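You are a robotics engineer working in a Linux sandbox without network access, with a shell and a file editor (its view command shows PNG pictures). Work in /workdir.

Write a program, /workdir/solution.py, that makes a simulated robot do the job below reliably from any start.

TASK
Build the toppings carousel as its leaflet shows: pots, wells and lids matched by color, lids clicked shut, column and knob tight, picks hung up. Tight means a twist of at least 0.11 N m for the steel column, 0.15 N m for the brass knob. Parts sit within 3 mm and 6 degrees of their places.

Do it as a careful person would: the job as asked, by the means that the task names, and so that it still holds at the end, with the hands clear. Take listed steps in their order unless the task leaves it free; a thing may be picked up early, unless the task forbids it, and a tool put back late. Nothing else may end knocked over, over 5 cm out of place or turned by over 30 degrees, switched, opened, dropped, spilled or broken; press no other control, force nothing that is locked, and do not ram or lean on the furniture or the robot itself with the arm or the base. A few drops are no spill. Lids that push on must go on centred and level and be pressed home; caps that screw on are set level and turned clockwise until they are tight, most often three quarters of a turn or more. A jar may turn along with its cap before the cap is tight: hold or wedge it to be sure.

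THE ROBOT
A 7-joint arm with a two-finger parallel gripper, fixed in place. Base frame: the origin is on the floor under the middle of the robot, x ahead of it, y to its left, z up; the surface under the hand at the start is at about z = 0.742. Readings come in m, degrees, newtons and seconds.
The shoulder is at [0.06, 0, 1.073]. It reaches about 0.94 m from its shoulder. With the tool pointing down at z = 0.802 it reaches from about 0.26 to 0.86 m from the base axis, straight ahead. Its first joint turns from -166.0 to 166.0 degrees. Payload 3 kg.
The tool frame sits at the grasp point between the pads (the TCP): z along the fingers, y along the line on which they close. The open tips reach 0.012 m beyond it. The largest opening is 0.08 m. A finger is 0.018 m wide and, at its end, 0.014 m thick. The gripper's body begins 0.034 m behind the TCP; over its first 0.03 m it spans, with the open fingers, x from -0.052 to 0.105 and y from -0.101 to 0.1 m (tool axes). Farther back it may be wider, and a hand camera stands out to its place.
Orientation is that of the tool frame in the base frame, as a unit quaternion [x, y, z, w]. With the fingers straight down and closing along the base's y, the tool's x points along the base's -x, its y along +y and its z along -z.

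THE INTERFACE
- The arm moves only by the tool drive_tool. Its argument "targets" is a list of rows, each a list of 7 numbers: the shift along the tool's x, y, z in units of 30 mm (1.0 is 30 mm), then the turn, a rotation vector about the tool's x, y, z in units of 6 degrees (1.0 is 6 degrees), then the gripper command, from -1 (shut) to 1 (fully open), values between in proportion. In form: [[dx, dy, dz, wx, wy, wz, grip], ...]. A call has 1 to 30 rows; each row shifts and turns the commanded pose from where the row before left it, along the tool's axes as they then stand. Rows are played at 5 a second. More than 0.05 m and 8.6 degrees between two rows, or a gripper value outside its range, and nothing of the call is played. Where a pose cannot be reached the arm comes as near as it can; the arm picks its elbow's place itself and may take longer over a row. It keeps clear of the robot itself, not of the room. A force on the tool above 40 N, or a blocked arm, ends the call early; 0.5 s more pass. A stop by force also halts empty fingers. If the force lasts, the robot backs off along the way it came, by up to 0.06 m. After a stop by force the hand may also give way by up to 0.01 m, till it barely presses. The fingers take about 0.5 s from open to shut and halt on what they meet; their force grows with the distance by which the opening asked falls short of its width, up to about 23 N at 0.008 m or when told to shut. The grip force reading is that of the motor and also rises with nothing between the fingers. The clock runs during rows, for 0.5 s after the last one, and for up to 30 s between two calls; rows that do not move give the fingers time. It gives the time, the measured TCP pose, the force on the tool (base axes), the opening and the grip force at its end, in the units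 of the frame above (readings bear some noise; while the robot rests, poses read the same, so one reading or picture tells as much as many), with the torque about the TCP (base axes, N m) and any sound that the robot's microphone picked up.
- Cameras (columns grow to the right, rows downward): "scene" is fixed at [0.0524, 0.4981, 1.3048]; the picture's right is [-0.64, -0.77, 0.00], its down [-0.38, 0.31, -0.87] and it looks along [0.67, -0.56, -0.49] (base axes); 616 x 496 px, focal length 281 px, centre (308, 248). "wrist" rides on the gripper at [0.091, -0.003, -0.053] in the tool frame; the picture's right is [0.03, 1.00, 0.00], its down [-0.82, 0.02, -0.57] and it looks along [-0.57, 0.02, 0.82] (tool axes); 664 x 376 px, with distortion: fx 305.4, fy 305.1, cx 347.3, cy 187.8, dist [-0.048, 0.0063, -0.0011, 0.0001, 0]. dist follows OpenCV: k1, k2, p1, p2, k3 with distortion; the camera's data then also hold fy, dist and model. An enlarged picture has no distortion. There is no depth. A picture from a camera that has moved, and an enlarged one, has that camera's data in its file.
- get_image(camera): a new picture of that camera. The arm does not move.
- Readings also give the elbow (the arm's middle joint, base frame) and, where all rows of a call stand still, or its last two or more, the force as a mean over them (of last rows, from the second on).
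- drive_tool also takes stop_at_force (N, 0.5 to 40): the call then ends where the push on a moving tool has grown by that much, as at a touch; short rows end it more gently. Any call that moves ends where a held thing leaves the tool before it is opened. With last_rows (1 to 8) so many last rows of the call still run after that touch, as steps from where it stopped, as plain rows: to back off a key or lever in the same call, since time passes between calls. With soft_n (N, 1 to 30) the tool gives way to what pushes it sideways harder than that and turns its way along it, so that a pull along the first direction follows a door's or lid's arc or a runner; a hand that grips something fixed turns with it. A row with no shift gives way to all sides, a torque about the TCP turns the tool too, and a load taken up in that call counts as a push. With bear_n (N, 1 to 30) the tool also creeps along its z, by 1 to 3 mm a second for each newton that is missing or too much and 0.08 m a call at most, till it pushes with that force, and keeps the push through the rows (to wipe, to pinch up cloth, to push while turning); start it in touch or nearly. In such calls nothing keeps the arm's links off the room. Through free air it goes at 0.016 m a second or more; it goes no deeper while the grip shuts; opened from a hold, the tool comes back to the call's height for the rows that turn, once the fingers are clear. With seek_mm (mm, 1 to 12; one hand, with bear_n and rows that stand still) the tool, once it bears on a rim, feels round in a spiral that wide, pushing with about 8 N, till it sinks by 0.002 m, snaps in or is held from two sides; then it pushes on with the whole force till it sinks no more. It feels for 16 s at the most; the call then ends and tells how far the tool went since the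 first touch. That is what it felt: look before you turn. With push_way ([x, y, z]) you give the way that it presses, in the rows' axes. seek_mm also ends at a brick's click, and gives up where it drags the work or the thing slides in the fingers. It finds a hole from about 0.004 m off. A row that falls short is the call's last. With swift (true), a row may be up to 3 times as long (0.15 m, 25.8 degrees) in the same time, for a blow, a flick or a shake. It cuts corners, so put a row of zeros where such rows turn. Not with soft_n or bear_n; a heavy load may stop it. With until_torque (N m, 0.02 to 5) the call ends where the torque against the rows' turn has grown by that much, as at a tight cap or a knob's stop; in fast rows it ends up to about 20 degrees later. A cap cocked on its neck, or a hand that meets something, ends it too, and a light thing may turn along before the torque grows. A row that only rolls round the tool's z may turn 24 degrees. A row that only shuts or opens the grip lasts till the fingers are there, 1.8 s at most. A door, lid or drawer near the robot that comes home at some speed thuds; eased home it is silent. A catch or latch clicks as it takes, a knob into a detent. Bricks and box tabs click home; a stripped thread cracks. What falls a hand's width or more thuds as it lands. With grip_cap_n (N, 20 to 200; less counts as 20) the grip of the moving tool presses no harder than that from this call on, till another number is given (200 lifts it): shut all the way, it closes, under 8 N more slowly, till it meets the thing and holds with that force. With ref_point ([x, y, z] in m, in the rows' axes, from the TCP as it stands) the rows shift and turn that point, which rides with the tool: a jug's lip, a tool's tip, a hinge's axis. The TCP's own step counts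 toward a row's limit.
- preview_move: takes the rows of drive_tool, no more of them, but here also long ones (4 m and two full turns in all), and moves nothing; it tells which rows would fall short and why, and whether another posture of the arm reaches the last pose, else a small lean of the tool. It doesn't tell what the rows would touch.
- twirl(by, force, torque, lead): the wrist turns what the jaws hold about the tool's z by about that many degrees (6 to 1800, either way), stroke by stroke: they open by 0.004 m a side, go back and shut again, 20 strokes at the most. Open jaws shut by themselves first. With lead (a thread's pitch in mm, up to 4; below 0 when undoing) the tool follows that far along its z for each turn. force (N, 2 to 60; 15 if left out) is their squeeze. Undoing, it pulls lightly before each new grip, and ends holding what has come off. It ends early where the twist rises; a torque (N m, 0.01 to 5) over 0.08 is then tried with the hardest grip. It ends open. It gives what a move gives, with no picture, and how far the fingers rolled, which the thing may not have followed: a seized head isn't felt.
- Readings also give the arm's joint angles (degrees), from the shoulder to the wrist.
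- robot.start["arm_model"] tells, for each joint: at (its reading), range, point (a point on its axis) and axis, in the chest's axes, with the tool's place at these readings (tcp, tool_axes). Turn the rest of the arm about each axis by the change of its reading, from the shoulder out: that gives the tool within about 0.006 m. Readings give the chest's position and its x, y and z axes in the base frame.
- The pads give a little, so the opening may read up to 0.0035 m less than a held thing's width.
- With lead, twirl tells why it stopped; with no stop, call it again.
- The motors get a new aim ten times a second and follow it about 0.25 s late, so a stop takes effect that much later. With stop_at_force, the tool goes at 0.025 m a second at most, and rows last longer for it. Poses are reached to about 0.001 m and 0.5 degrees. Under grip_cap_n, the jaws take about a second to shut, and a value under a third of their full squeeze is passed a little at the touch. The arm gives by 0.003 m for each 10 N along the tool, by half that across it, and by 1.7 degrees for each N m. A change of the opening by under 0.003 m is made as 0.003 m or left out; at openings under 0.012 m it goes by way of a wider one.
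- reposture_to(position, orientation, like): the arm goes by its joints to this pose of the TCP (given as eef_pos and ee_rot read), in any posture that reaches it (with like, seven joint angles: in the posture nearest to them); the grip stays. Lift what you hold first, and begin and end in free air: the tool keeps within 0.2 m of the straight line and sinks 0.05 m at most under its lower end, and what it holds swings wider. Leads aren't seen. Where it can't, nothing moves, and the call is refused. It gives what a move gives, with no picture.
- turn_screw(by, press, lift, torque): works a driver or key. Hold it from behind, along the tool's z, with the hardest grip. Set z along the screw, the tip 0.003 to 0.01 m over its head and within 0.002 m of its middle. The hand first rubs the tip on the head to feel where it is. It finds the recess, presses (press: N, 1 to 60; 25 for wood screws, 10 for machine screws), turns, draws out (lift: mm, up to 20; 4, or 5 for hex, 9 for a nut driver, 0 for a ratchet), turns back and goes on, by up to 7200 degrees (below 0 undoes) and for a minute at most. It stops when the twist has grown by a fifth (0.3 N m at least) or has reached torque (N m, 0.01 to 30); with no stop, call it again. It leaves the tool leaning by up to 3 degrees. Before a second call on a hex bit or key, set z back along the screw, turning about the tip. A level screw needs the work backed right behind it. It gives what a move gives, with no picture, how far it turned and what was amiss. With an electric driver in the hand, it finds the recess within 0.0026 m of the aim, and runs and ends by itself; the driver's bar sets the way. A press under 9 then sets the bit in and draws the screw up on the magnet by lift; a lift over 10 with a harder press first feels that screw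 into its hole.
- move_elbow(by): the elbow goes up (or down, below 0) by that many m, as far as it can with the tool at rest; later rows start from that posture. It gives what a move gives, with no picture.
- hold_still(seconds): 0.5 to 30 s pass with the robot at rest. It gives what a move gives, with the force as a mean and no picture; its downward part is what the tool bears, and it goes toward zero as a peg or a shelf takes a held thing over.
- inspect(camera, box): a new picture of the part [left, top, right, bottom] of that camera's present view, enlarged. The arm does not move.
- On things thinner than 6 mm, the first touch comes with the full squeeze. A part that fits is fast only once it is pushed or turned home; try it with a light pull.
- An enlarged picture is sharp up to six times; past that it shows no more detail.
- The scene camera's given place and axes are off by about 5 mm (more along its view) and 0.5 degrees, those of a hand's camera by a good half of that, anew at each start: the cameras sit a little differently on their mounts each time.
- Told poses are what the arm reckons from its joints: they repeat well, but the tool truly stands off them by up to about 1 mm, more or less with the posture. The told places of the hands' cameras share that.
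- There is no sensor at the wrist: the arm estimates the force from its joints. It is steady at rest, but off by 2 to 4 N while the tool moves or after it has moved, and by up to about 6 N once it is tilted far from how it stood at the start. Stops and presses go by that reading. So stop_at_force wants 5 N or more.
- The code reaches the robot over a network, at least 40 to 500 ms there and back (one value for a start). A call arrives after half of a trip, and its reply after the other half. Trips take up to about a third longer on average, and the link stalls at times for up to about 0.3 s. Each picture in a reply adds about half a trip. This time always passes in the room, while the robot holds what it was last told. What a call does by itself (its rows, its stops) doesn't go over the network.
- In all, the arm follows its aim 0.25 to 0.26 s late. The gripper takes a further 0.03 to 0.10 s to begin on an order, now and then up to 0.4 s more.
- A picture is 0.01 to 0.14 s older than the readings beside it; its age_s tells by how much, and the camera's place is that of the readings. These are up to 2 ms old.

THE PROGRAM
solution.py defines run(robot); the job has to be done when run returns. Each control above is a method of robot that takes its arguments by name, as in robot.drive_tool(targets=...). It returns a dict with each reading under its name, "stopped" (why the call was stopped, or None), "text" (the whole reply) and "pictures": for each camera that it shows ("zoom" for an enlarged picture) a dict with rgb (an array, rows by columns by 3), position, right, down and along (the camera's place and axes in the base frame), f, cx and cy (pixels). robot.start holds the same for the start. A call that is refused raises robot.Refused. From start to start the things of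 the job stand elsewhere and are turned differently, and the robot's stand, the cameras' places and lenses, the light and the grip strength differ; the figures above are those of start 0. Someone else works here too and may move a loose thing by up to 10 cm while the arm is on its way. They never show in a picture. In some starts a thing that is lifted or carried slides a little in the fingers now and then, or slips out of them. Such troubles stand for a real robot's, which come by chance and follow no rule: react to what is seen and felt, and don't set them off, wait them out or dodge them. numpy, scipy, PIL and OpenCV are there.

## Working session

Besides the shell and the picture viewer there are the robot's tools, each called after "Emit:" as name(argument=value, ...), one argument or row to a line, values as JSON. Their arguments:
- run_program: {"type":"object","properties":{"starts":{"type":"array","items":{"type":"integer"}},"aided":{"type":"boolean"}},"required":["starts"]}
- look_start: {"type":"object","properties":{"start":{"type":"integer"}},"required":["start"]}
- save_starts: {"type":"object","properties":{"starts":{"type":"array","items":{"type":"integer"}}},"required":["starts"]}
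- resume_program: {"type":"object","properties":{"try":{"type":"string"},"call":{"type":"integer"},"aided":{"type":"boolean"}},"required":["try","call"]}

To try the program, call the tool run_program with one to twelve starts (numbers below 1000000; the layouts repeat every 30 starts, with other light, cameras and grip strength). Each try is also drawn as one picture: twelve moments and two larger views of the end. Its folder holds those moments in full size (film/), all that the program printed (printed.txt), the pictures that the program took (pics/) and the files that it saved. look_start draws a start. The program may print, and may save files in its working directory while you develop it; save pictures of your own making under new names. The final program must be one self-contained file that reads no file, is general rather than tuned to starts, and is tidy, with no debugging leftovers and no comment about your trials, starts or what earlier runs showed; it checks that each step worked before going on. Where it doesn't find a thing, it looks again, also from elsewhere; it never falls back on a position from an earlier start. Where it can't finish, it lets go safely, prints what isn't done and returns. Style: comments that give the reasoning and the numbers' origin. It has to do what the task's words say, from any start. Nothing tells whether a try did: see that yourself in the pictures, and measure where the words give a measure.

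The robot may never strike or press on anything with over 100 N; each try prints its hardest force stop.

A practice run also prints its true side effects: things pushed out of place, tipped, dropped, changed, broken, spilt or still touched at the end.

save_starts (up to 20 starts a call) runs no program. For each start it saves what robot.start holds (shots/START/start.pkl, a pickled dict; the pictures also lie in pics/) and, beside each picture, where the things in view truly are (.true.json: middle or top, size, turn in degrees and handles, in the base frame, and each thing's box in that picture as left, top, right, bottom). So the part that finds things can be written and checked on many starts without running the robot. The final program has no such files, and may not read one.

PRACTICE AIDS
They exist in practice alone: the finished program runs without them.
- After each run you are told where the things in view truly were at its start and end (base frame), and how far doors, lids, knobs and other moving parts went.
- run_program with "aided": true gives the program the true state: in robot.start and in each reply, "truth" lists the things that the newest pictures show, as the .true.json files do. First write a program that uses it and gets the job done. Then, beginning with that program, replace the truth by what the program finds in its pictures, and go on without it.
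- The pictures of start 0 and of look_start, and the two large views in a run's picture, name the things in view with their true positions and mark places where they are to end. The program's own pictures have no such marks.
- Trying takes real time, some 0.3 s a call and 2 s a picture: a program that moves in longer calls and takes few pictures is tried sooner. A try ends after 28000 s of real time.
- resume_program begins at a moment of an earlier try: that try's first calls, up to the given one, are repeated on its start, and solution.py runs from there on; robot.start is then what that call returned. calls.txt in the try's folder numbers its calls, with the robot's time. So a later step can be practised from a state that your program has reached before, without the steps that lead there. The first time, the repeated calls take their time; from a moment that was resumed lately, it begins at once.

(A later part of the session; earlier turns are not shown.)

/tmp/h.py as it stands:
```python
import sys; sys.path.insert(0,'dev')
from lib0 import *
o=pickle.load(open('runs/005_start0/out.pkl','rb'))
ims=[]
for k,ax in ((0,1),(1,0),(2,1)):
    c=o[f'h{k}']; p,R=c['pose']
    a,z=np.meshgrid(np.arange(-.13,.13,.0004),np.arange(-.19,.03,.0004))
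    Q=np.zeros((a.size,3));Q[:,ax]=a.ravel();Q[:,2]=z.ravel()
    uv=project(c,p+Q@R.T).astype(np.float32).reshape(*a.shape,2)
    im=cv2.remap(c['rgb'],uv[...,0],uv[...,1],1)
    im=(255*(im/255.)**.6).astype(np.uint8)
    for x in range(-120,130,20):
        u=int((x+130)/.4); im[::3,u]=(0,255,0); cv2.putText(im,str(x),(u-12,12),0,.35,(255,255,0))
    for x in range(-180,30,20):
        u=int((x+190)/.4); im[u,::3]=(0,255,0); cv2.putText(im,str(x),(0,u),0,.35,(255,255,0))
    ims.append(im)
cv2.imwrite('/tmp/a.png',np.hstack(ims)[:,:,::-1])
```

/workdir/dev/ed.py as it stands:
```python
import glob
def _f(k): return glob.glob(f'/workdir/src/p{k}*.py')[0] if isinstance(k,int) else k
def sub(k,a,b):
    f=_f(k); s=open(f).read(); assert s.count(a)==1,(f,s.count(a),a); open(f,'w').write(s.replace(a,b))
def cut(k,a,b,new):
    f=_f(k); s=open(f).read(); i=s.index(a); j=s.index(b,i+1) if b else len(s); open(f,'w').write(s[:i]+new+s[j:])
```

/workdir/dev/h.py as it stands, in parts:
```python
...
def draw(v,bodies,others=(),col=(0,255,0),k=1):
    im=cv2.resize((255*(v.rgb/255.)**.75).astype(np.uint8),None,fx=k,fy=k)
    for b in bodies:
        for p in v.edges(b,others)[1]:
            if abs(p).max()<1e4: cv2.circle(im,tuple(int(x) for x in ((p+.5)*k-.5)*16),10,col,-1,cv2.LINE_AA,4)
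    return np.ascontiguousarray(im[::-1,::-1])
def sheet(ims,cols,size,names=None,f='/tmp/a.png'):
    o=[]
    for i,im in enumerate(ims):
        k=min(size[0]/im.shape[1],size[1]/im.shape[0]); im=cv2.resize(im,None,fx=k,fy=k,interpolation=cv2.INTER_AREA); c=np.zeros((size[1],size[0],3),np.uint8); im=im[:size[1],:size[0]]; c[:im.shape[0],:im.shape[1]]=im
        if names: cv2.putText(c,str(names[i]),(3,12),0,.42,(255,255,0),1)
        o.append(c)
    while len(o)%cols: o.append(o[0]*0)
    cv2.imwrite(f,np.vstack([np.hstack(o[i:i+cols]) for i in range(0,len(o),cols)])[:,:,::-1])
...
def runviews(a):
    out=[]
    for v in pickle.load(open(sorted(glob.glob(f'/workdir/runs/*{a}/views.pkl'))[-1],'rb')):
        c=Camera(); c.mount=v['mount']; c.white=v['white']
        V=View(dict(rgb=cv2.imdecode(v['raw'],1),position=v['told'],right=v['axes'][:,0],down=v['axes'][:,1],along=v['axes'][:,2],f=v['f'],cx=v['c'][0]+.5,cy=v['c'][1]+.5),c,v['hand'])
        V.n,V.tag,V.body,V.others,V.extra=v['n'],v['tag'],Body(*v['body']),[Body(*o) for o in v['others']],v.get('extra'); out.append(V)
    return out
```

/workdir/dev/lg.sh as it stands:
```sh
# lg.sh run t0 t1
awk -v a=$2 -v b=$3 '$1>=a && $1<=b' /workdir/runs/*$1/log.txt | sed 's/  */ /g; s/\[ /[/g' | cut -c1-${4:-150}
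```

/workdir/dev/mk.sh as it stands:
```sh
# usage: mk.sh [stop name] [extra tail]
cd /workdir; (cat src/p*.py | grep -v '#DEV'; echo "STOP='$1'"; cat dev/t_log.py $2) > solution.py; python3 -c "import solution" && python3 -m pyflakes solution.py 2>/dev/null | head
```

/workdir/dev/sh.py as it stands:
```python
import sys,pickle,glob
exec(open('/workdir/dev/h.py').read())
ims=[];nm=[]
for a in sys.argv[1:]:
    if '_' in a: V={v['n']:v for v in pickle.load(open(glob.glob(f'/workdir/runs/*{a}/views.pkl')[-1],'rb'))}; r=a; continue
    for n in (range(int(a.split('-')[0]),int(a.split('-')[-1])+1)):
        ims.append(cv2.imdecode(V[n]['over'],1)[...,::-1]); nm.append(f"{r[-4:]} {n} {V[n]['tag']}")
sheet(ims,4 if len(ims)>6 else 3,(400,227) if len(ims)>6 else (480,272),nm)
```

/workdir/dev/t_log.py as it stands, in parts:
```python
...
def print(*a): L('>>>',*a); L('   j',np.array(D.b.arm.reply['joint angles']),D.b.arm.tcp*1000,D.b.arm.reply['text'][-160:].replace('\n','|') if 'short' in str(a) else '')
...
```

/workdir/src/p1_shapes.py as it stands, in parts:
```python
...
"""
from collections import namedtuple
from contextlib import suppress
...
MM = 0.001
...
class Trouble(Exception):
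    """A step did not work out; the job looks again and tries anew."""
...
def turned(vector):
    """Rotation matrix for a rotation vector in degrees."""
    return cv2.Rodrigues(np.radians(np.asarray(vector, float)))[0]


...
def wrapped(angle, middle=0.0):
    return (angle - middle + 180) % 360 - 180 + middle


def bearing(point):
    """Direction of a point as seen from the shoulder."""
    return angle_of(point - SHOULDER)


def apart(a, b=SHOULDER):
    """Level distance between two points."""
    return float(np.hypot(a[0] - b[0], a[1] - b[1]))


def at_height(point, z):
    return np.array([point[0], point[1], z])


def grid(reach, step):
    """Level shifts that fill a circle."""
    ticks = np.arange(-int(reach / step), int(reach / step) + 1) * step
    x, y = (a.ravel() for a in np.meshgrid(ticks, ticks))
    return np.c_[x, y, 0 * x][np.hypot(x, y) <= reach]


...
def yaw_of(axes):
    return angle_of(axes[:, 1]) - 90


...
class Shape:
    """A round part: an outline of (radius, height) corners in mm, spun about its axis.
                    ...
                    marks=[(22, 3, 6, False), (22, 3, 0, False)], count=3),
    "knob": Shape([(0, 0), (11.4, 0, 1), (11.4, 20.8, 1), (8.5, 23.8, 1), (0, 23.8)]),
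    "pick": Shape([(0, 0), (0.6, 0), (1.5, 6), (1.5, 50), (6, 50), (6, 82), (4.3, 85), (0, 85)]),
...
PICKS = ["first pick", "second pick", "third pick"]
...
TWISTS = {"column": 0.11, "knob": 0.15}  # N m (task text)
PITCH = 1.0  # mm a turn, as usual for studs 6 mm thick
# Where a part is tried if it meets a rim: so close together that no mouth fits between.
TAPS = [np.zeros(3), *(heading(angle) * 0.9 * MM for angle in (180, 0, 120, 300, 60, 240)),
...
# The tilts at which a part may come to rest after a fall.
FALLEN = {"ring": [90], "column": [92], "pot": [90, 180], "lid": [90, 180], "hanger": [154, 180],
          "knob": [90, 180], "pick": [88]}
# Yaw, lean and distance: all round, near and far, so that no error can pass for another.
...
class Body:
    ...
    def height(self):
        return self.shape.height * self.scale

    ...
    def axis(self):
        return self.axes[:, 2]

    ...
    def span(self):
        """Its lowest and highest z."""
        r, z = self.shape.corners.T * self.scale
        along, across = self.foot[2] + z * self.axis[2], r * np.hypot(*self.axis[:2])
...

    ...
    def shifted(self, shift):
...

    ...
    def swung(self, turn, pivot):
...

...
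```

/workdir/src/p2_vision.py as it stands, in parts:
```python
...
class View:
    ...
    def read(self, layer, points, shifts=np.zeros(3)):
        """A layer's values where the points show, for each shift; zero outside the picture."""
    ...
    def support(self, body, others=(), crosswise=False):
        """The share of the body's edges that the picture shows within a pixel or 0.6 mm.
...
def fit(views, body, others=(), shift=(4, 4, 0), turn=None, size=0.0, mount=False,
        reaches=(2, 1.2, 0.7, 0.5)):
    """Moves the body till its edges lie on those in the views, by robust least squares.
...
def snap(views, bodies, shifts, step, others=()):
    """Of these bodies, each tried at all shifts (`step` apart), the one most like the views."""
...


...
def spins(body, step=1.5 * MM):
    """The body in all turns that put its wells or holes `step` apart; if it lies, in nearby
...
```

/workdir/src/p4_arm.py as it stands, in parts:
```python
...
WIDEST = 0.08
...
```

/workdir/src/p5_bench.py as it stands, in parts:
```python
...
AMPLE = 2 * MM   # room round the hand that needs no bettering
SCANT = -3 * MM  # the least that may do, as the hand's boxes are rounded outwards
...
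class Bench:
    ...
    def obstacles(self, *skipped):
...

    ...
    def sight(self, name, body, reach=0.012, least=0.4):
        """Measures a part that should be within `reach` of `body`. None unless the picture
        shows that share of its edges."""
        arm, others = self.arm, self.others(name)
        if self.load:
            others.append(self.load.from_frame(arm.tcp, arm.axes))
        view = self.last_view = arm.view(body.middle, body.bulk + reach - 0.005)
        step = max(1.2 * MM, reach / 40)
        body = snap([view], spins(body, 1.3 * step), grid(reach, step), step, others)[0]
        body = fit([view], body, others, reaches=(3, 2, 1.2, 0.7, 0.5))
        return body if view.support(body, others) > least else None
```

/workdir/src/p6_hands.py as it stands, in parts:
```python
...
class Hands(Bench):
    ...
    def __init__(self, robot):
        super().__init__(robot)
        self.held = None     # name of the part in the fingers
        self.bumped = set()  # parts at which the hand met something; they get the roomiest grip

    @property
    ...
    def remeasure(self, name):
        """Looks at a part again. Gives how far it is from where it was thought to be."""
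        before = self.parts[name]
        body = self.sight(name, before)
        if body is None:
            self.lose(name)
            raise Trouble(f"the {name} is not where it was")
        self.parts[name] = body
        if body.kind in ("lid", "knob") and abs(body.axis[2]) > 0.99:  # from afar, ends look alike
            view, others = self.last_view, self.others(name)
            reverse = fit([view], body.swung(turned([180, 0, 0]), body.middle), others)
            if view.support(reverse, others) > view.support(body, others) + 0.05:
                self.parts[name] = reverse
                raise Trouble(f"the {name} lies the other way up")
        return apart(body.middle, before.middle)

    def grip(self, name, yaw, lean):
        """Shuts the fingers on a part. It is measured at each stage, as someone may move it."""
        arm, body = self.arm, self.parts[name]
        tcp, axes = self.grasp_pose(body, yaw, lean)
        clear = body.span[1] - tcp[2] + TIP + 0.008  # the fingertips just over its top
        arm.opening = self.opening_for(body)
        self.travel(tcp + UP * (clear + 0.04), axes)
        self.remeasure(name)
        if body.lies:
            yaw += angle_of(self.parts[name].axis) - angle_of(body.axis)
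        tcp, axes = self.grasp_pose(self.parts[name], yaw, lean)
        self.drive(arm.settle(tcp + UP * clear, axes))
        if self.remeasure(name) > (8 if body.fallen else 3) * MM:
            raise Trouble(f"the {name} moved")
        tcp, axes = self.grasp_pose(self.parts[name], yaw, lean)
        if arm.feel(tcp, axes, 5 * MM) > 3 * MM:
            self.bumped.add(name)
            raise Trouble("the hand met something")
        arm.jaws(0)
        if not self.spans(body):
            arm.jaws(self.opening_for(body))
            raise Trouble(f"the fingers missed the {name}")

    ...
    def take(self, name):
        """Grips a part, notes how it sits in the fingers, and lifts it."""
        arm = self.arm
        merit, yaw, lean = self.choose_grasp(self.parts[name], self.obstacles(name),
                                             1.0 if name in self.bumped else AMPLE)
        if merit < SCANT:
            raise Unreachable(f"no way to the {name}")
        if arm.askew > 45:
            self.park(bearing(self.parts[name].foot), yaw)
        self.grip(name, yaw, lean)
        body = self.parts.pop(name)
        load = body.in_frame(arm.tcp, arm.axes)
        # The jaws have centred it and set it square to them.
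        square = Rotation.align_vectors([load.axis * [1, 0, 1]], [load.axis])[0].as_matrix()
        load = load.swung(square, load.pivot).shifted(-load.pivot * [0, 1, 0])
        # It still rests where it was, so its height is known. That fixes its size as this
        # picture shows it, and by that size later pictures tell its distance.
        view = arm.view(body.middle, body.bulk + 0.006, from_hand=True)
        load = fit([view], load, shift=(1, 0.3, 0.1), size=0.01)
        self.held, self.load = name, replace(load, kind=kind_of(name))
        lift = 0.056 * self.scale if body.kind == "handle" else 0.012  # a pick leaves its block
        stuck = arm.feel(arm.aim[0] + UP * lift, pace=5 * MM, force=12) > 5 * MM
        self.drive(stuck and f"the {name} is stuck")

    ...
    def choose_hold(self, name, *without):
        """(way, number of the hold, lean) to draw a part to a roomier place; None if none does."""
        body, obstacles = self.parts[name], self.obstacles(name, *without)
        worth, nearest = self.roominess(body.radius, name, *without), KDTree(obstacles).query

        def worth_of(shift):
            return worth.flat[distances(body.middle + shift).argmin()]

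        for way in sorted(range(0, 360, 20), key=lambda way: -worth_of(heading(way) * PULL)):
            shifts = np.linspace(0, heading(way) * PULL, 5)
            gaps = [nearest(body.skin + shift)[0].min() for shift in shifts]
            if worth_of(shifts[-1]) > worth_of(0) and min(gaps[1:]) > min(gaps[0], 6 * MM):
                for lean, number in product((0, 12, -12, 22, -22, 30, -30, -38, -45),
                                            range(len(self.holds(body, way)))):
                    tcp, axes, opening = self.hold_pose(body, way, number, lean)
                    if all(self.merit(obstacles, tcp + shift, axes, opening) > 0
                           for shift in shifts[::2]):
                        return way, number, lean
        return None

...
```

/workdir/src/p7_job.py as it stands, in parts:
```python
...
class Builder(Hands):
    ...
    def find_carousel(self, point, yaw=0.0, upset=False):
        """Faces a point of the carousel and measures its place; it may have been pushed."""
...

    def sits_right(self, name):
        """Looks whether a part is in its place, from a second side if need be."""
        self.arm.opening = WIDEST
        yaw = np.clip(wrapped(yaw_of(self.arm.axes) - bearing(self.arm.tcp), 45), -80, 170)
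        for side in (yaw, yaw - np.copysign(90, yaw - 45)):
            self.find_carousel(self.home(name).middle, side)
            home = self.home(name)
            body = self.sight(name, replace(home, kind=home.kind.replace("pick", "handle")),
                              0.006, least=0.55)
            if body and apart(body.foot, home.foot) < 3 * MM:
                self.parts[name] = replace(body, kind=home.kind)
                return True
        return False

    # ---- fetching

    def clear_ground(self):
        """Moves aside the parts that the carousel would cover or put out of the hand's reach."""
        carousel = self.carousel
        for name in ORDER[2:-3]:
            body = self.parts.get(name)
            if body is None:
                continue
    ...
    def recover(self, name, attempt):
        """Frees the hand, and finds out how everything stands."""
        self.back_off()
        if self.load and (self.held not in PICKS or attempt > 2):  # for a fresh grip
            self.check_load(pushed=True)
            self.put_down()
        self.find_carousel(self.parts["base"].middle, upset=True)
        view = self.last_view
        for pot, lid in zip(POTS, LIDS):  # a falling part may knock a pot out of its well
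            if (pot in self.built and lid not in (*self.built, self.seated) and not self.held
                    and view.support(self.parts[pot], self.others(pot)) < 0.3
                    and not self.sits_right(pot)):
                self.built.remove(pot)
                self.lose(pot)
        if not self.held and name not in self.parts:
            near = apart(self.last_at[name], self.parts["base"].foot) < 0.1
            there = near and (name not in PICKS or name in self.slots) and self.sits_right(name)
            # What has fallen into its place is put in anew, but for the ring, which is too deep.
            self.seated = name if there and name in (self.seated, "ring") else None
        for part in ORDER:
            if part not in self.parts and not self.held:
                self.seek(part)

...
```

View /tmp/a.png

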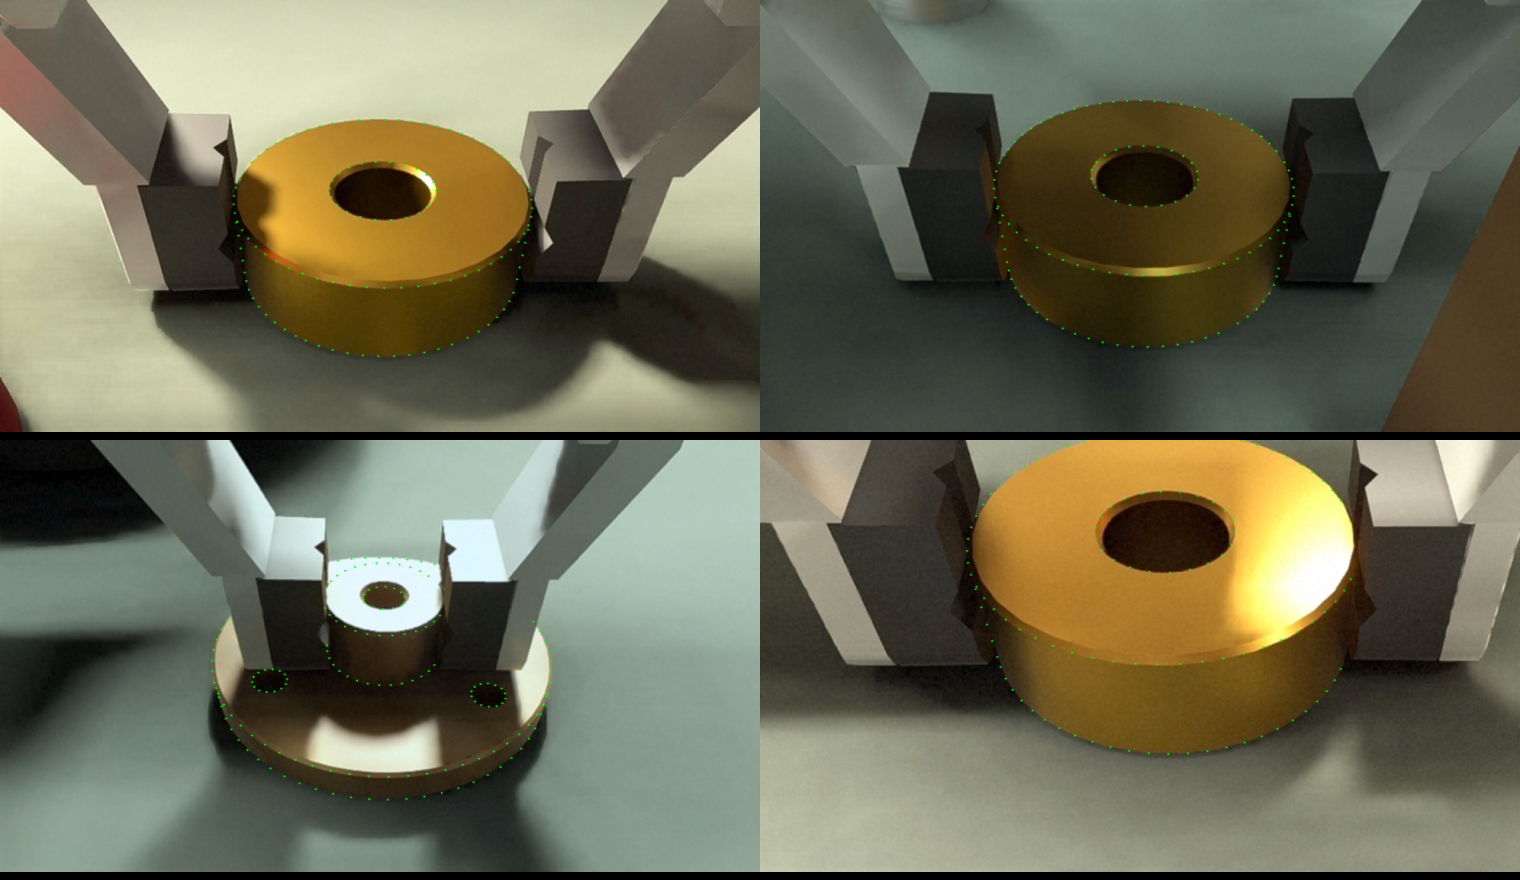

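```bash
cd /workdir && cat > dev/bias.py <<'E'
import glob,re,numpy as np,collections,sys
np.set_printoptions(precision=2,suppress=True,linewidth=170)
for kind,bear in(('ring','base'),('hanger','column'),('knob','hanger'),('column','base'),('lid','pot'),('pot','turntable'),('pick','hanger')):
    R=[];C=collections.Counter()
    for f in sorted(glob.glob('runs/*/log.txt')):
        if int(f[5:8])<int(sys.argv[1]): continue
        b=None;n=0
        for l in open(f):
            m=re.search(r'(sight|load) (?:\w+ )?(\w+) #.*err\[(.*?)\]',l)
            if ' take ' in l: sc=float(l.split()[-1]); n=0; x=float(re.search(r'\[ *(\S+)',l)[1])
            if 'missing' in l: n+=1
            if re.search('DONE (\w+ )?'+kind,l): C[n]+=1
            if kind+' does not go' in l: C[99]+=1
            if m and m[1]=='sight': b=np.array(m[3].split(),float) if m[2]==bear else None; e=None
            elif m and m[2]==kind and b is not None: e=np.array(m[3].split(),float)
            elif 'missing' in l and b is not None and e is not None: R.append([*(e-b),100*(sc-1),x]); b=None
    print(kind,sorted(C.items()))
    if len(R)>3:
        R=np.array(R); R=R[abs(R[:,:3]).max(1)<5]; p=np.polyfit(R[:,3],R[:,0],1)
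        print('   ',len(R),R.mean(0),R.std(0),'slope,icpt',p,'res %.2f'%np.std(R[:,0]-np.polyval(p,R[:,3])))
E
python3 dev/bias.py 20 2>/dev/null
```

```text
ring [(0, 4), (1, 40), (2, 9), (4, 1), (11, 2), (12, 3)]
    55 [-1.   -0.08  0.34 -0.61  0.21] [0.76 0.44 0.45 0.64 0.71] slope,icpt [ 0.68 -0.59] res 0.62
hanger [(0, 6), (1, 27), (2, 7), (12, 1)]
    35 [-1.11  0.08  0.88 -0.75  0.41] [0.62 0.48 0.45 0.51 0.65] slope,icpt [ 0.67 -0.61] res 0.52
knob [(0, 6), (1, 19), (2, 4), (99, 1)]
    30 [-0.46 -0.05  0.45 -0.6   0.  ] [0.94 0.53 0.49 0.48 0.63] slope,icpt [ 0.63 -0.08] res 0.89
column [(0, 3), (1, 40), (2, 3), (3, 1), (4, 1)]
    47 [-0.11  0.24 -0.23 -0.73 -0.11] [0.68 0.65 0.58 0.34 0.51] slope,icpt [0.92 0.56] res 0.61
lid [(0, 6), (1, 199), (99, 7)]
    94 [-0.15 -0.06 -0.38 -1.04  2.15] [0.98 0.44 0.45 0.54 0.49] slope,icpt [0.77 0.65] res 0.88
pot [(0, 5), (1, 215), (99, 1)]
    215 [-0.38 -0.05  0.07 -1.51  8.51] [1.12 0.83 0.56 0.67 1.07] slope,icpt [0.35 0.15] res 1.09
pick [(1, 63), (3, 1), (23, 1), (99, 1)]
    66 [ 0.63 -0.07  0.08 -0.15  1.98] [0.72 0.51 0.44 0.25 9.07] slope,icpt [0.79 0.75] res 0.69
```

```bash
cd /workdir && grep -l "lid does not go" runs/0[2-9]*/log.txt; bash dev/lg.sh 030_start139 436 500 140 | grep "SURVEY\|blue pot"; cat > dev/t_flip.py <<'E'
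exec(open('/workdir/dev/h.py').read())
import re,collections
R=collections.defaultdict(list); ims=[];nm=[];keep=[]
for f in sorted(glob.glob('runs/0[2-9]*/log.txt')):
    T={int(m[2]):(int(m[4]),int(m[3])) for m in re.finditer(r'sight (knob|\w+ lid) #(\d+)  sup.* d(\d+) err.*tilt (\d+)/',open(f).read())}
    if not T: continue
    for v in runviews(f.split('/')[1]):
        if v.n in T and T[v.n][1]<200 and abs(v.body.axis[2])>.99 and (T[v.n][0]<5 or T[v.n][0]>175):
            b=v.body
            if b.kind=='lid' and T[v.n][0]<5 and v.n%5: continue
            r=fit([v],b.swung(turned([180,0,0]),b.middle),v.others)
            if abs(b.tilt-T[v.n][0])>90: b,r=r,b
            d=v.support(b,v.others)-v.support(r,v.others); R[b.kind,T[v.n][0]>90].append(d)
            if b.kind=='knob': keep.append((f.split('/')[1],v.n,T[v.n][0]))
            if d<.03: ims+=[draw(v,[b]),draw(v,[r])]; nm+=['%s %d %.2f'%(f[5:-8],v.n,d),'']
for k,v in R.items(): print(k,len(v),np.sort(v)[:12],np.median(v))
sheet(ims[:12],6,(260,260),nm)
E
python3 dev/t_flip.py
```

```text
runs/023_start95/log.txt
runs/026_start127/log.txt
 447 sight blue pot #56 sup 0.88 moved [-2.2 -0.9] d259 err[-2.7 0. 1.1] tilt 1/0.0 yaw -178.0
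 453 sight blue pot #57 sup 0.75 moved [2.5 -1.7] d144 err[-2.2 1. 1.1] tilt 1/0.0 yaw -178.0
 455 sight blue pot #58 sup 0.70 moved [0.6 -1.3] d118 err[-3.6 0.9 1.1] tilt 1/0.0 yaw -178.0
 460 take blue pot #59 sup 0.65 [9.9 0.5 32.8] ax -14.7 sc 0.986
 463 load blue pot #61 sup 0.47 [9.9 0.5 32.8] ax -14.7 err[-5.6 0.9 0.2] tilt 1/0.2 yaw -170.0
 466 load blue pot #62 sup 0.55 [9.9 0.5 32.8] ax -14.7 err[-4.4 1.1 0. ] tilt 1/0.1 yaw -170.0
 467 load blue pot #63 sup 0.63 [9.9 0.5 32.8] ax -14.7 err[-5. 1.7 0.3] tilt 1/0.2 yaw -170.0
 470 load blue pot #64 sup 0.62 [9.9 0.5 32.8] ax -14.7 err[-4.9 0.9 0. ] tilt 1/0.4 yaw -170.0
 477 load blue pot #65 sup 0.66 [9.9 0.5 32.8] ax -14.7 err[-4.9 0.8 0.1] tilt 1/0.1 yaw -170.0
 483 load blue pot #66 sup 0.63 [9.9 0.5 32.8] ax -14.7 err[-4.7 0.7 0. ] tilt 1/0.1 yaw -170.0
 488 load blue pot #67 sup 0.66 [9.9 0.5 32.8] ax -14.7 err[-4.8 0.7 0. ] tilt 1/0.4 yaw -170.0
 493 load blue pot #68 sup 0.63 [9.9 0.5 32.8] ax -14.7 err[-4.8 0.9 0. ] tilt 1/0.1 yaw -170.0
 498 load blue pot #69 sup 0.61 [9.9 0.5 32.8] ax -14.7 err[-5.4 1.4 -0.1] tilt 1/0.2 yaw -170.0
('lid', True) 18 [0.01 0.02 0.04 0.06 0.06 0.06 0.12 0.17 0.17 0.18 0.19 0.2 ] 0.17552348631565123
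('knob', False) 258 [0.05 0.06 0.09 0.11 0.12 0.12 0.12 0.12 0.12 0.14 0.14 0.14] 0.2624963400480032
('knob', True) 18 [-0.08 -0.01  0.01  0.01  0.01  0.01  0.07  0.08  0.1   0.11  0.12  0.13] 0.10441197621353104
('lid', False) 44 [0.25 0.25 0.25 0.27 0.29 0.29 0.31 0.31 0.32 0.32 0.32 0.32] 0.3619757150967154
```

View /tmp/a.png

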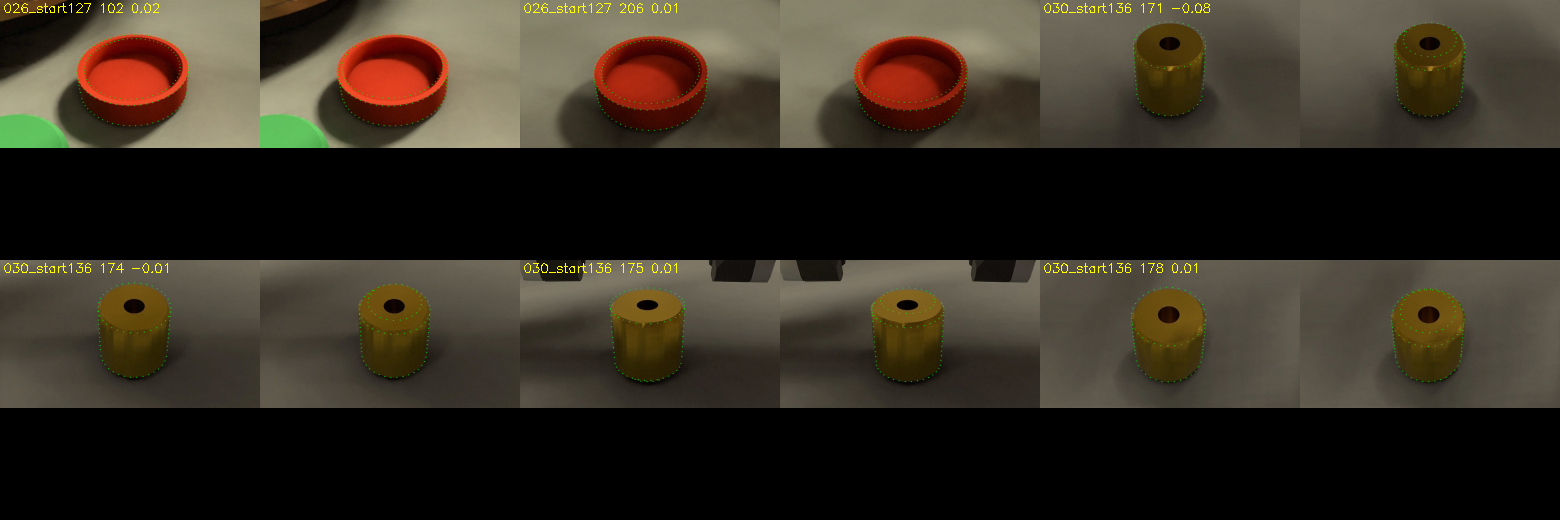

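```bash
cd /workdir && python3 - <<'E'
exec(open('/workdir/dev/ed.py').read())
sub(1,'''Shape([(0, 0), (11.4, 0, 1), (11.4, 20.8, 1), (8.5, 23.8, 1), (0, 23.8)]),''','''Shape([(3.3, 0, 1), (10.7, 0), (11.4, 0.7, 1), (11.4, 20.8, 1), (8.5, 23.8, 1),
                   (0, 23.8), (0, 10), (3.3, 10)]),''')
cut(1,'# Where a part is tried if it meets a rim','TRIES =','''# Where a part is tried if it meets a rim: so close together that no mouth fits between, and
# first along the camera's line of sight (x), where a picture tells least.
TAPS = sorted(grid(2.8 * MM, 0.9 * MM), key=lambda tap: np.hypot(tap[0], 2.1 * tap[1]))[:19]
''')
sub(6,'''        body = self.parts.pop(name)
        load = body.in_frame''','''        self.bumped.discard(name)
        body = self.parts.pop(name)
        load = body.in_frame''')
cut(6,'        # It still rests where it was','        self.held, self.load = name','''        # It still rests where it was, so its height is known; the sharp outlines of ring and
        # hanger tell it better yet. Its size as this picture shows it is kept for later ones.
        view = arm.view(body.middle, body.bulk + 0.006, from_hand=True)
        if body.kind in ("ring", "hanger"):
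            load = fit([view], load, shift=(1, 0.3, 0.6), size=0.002)
        load = fit([view], load, shift=(1, 0.3, 0.1), size=0.01)
''')
E
python3 dev/t_flip.py; python3 - <<'E'
exec(open('/workdir/dev/h.py').read())
print((np.array(TAPS)[:,:2]*1000).tolist())
import re
for kind,bear in(('ring','base'),('hanger','column')):
    R=[]
    for f in sorted(glob.glob('runs/0[2-9]*/log.txt')):
        b=None;V=None
        for l in open(f):
            m=re.search(r'(sight|load) (?:\w+ )?(\w+) #.*err\[(.*?)\]',l)
            if ' take ' in l: n=int(re.search(r'#(\d+)',l)[1]); s=0
            if 'SLID' in l: s=1
            if m and m[1]=='sight': b=np.array(m[3].split(),float) if m[2]==bear else None; e=None
            elif m and m[2]==kind and b is not None: e=np.array(m[3].split(),float)
            elif 'missing' in l and b is not None and e is not None and not s:
                V=V or runviews(f.split('/')[1]); v=[v for v in V if v.n==n][0]
                o=fit([v],replace(v.body,scale=V[0].body.scale),shift=(1,.3,.6),size=.002); o=fit([v],o,shift=(1,.3,.1),size=.01)
                R.append([(e-b)[0],(e-b)[0]-1000*(o.middle-v.body.middle)[0]]); b=None
    R=np.array(R); print(kind,R.mean(0),R.std(0),R.min(0),R.max(0))
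E
bash dev/lg.sh 031_start175 1040 1110 150 | grep -v ' j \|sight turnt'; bash dev/lg.sh 031_start152 305 465 150 | grep -v ' j \|sight turnt'; python3 dev/sh.py 031_start175 158 162-163 031_start152 36-38
```

```text
('lid', True) 18 [0.01 0.02 0.04 0.06 0.06 0.06 0.12 0.17 0.17 0.18 0.19 0.2 ] 0.17552348631565123
('knob', False) 258 [0.12 0.13 0.13 0.15 0.15 0.15 0.15 0.16 0.16 0.16 0.16 0.16] 0.2496111377526017
('knob', True) 18 [-0.12  0.02  0.03  0.04  0.06  0.1   0.13  0.15  0.16  0.16  0.19  0.19] 0.15887046453604747
('lid', False) 44 [0.25 0.25 0.25 0.27 0.29 0.29 0.31 0.31 0.32 0.32 0.32 0.32] 0.3619757150967154
[[0.0, 0.0], [-0.9000000000000001, 0.0], [0.9000000000000001, 0.0], [-1.8000000000000003, 0.0], [1.8000000000000003, 0.0], [0.0, -0.9000000000000001], [0.0, 0.9000000000000001], [-0.9000000000000001, -0.9000000000000001], [0.9000000000000001, -0.9000000000000001], [-0.9000000000000001, 0.9000000000000001], [0.9000000000000001, 0.9000000000000001], [-1.8000000000000003, -0.9000000000000001], [1.8000000000000003, -0.9000000000000001], [-1.8000000000000003, 0.9000000000000001], [1.8000000000000003, 0.9000000000000001], [-2.7, 0.0], [2.7, 0.0], [0.0, -1.8000000000000003], [0.0, 1.8000000000000003]]
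ring [-1.   -0.51] [0.76 0.64] [-3.4  -1.69] [0.2  1.61]
hanger [-1.11 -0.57] [0.62 0.53] [-2.3  -1.74] [0.   0.32]
1065 sight knob #162 sup 0.65 moved [-0.5 -0.6] d168 err[2.5 0.6 -2.6] tilt 31/180.0 yaw 110.0
1068 sight knob #163 sup 0.49 moved [0.6 -0. ] d128 err[1.8 0.6 -2.6] tilt 31/180.0 yaw 110.0
1069 c656 8 [545.4 191.3 784.1] w37.6 F [0.4 -0.9 3.5] touch 
1070 c657 8 [545.5 191. 782.7] w37.6 F [-0.5 -0.9 4.5] touch 
1071 c658 8 [544.8 191.5 780.5] w37.6 F [-3.5 -1.2 7.3] touch 
1072 c659 8 [544.4 191.5 779.6] w37.6 F [-1.5 -1.1 5.3] touch 
1072 >>> Mishap: the hand met something.
1082 grasp 6.7 [177.1 -48. ]
1082 grasp 6.7 [177.1 -48. ]
1099 sight knob #166 sup 0.56 moved [-0.7 0.4] d167 err[2.6 0.3 -2.6] tilt 34/180.0 yaw 110.0
1103 sight knob #167 sup 0.56 moved [0.2 0. ] d128 err[2.4 0.2 -2.6] tilt 34/180.0 yaw 110.0
1105 c672 8 [545.6 191.9 783.7] w37.6 F [-0.5 -1.4 4.3] touch 
1106 c673 8 [544.6 191.3 780.8] w37.6 F [-2.3 -2.9 5. ] touch 
1107 c674 8 [544.9 191.1 779.6] w37.6 F [-3. -2.2 6.2] touch 
1108 c675 8 [544.4 191. 779.6] w37.6 F [-2.6 -0.6 6. ] touch 
1108 >>> Mishap: the hand met something.
 307 take column #29 sup 0.80 [-0.5 0.2 82.5] ax 0.0 sc 0.991
 307 way 13.2 (42, 5)
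 307 way 13.2 (42, 5)
 312 c138 [774.6 88.7 907.7] w30.4 F [-0.7 1.1 0.6] thud 
 312 NOTE DROP180
 315 >>> Mishap: it slipped out of the fingers.
 348 SURVEY column not found true ([0.89, 0.106, 0.782], 48) #32 #33 #34 #35
 423 SURVEY column not found true ([0.89, 0.106, 0.782], 48) #36 #37 #38 #39
 423 >>> Mishap: the column is not to be seen.
 463 SURVEY column [899.3 217.2 745.5] tilt 92 true ([0.89, 0.106, 0.782], 48) #42 #43 #44 #45
 463 grasp -1000.0 [93.8 32. ]
 463 grasp -1000.0 [93.8 32. ]
 463 grasp -1000.0 [93.8 32. ]
 463 hold None ('column',)
 463 hold None ('column', 'knob', 'blue lid', 'green pot', 'yellow pot')
 463 hold None ('column',)
 463 >>> Mishap: no way to the column.
```

View /tmp/a.png

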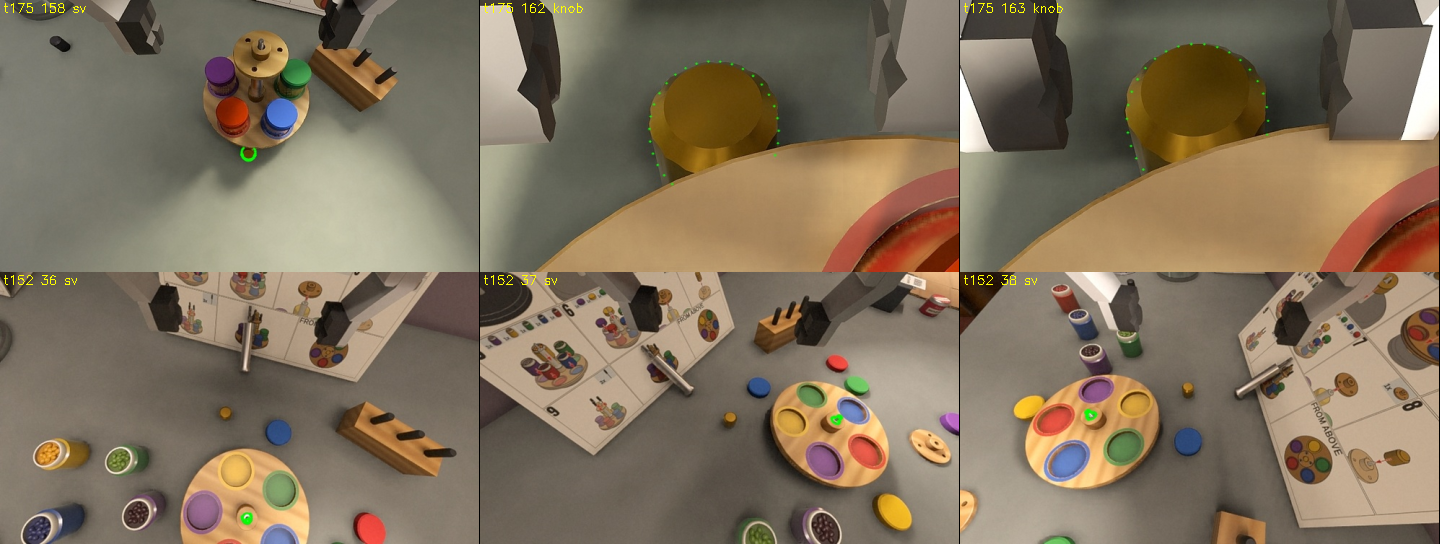

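```bash
cd /workdir && python3 - <<'E'
exec(open('/workdir/dev/ed.py').read())
sub(1,'''"lid": [90, 180], "hanger": [154, 180],
          "knob": [90, 180], "pick": [88]}''','''"lid": [90, 180], "knob": [90, 180],
          "pick": [88]}''')
open('/workdir/src/p2_vision.py','a').write('''

def located(view, body, others, reach):
    """The body where the view shows it best, within `reach` of its place and at its height."""
    step = max(1.2 * MM, reach / 40)
    body = snap([view], spins(body, 1.3 * step), grid(reach, step), step, others)[0]
    return fit([view], body, others, reaches=(3, 2, 1.2, 0.7, 0.5))
''')
cut(5,'        step = max(1.2 * MM, reach / 40)','        return body if view','        body = located(view, body, others, reach)\n')
cut(6,'            reverse = fit([view], body.swung(','                self.parts[name] = reverse','''            reverse = located(view, body.swung(turned([180, 0, 0]), body.middle), others, 5 * MM)
            odds = 0.05 * body.axis[2]  # the open end has fainter edges
            if view.support(reverse, others) + odds > view.support(body, others):
''')
sub(6,'''        self.held = None     # name of the part in the fingers
        self.bumped = set()  # parts at which the hand met something; they get the roomiest grip
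''','''        self.held = None        # name of the part in the fingers
        self.bumps = Counter()  # name: how often in a row the hand met something at that part
''')
sub(6,'self.bumped.add(name)','self.bumps[name] += 1')
sub(6,'        self.bumped.discard(name)\n','')
sub(6,'''            raise Trouble("the hand met something")
''','''            raise Trouble("the hand met something")
        self.bumps[name] = 0
''')
sub(6,'''        """Grips a part, notes how it sits in the fingers, and lifts it."""''','''        """Grips a part, notes how it sits in the fingers, and lifts it. After a bump it tries
        the roomiest grip."""''')
sub(6,'''1.0 if name in self.bumped else AMPLE)
        if merit < SCANT:
''','''1.0 if self.bumps[name] else AMPLE)
        if merit < SCANT or self.bumps[name] > 1 and self.choose_hold(name):
            self.bumps[name] = 0
''')
sub(1,'from collections import namedtuple','from collections import Counter, namedtuple')
sub(6,'''        body, obstacles = self.parts[name], self.obstacles(name, *without)
        worth, nearest''','''        body, obstacles = self.parts[name], self.obstacles(name, *without)
        if body.span[0] > self.table + 0.01:  # in its block, or on the carousel
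            return None
        worth, nearest''')
cut(7,'    def sits_right(','    # ---- fetching','''    def sits_right(self, name, slack=4 * MM):
        """Looks whether a part is in its place, from a second side if need be. A screwed part
        may be off in height by `slack`."""
        self.arm.opening = WIDEST
        yaw = np.clip(wrapped(yaw_of(self.arm.axes) - bearing(self.arm.tcp), 45), -80, 170)
        for side in (yaw, yaw - np.copysign(90, yaw - 45)):
            self.find_carousel(self.home(name).middle, side)
            home = self.home(name)
            body = self.sight(name, replace(home, kind=home.kind.replace("pick", "handle")),
                              0.006, least=0.55)
            if body and name in TWISTS:  # on a stud, what seems a shift is height
                ray = body.middle - self.last_view.eye
                level = at_height(ray, 0)
                body = body.shifted(ray * ((home.foot - body.foot) @ level) / (ray @ level))
            if (body and apart(body.foot, home.foot) < 3 * MM
                    and abs(body.foot - home.foot)[2] < slack):
                self.parts[name] = replace(body, kind=home.kind)
                return True
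        return False

''')
sub(7,'''            there = near and (name not in PICKS or name in self.slots) and self.sits_right(name)
''','''            there = (near and (name not in PICKS or name in self.slots)
                     and self.sits_right(name, slack=10 * MM))
''')
sub('/workdir/dev/t_flip.py','r=fit([v],b.swung(turned([180,0,0]),b.middle),v.others)','b=located(v,b,v.others,.012); r=located(v,b.swung(turned([180,0,0]),b.middle),v.others,.005)')
E
python3 dev/t_flip.py; grep -h -B1 "DONE knob\|DONE column" runs/02[5-9]*/log.txt runs/03*/log.txt | grep sight | sed 's/.*sight \(\w*\).*moved \[\(.*\)\] d.*/\1 \2/' | awk '{printf "%s%.1f ", substr($1,1,1), sqrt($2*$2+$3*$3)}'; bash dev/mk.sh
```

```text
('lid', True) 18 [0.   0.03 0.04 0.06 0.06 0.06 0.11 0.18 0.18 0.18 0.19 0.2 ] 0.1839987224035604
('knob', False) 258 [0.12 0.13 0.14 0.14 0.15 0.15 0.15 0.15 0.16 0.16 0.16 0.16] 0.24745076935885962
('knob', True) 18 [0.05 0.07 0.09 0.12 0.12 0.13 0.14 0.14 0.15 0.15 0.16 0.17] 0.15098072330608192
('lid', False) 44 [0.24 0.25 0.25 0.28 0.3  0.3  0.31 0.31 0.32 0.32 0.32 0.33] 0.3585001544038197
c0.3 k0.8 c0.6 k1.1 c0.8 k0.2 c0.4 k0.6 c0.4 k0.7 c0.4 k0.4 c0.1 c0.3 k0.3 c0.3 c1.0 c0.6 c0.6 c0.7 c0.7 c0.1 c0.7 k0.6 c0.4 k0.2 c0.5 c0.2 c0.4 c0.4 k0.4 c0.9 k1.1 c0.9 c0.6 c0.6 c0.6 k0.7 c0.1 k0.4 c0.6 k0.4 c0.2 c0.3 k0.8 c0.5 k1.0 c0.5 k0.6 c0.2 k0.3 c0.4 c0.8 k0.8 c0.5 k0.8 
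```

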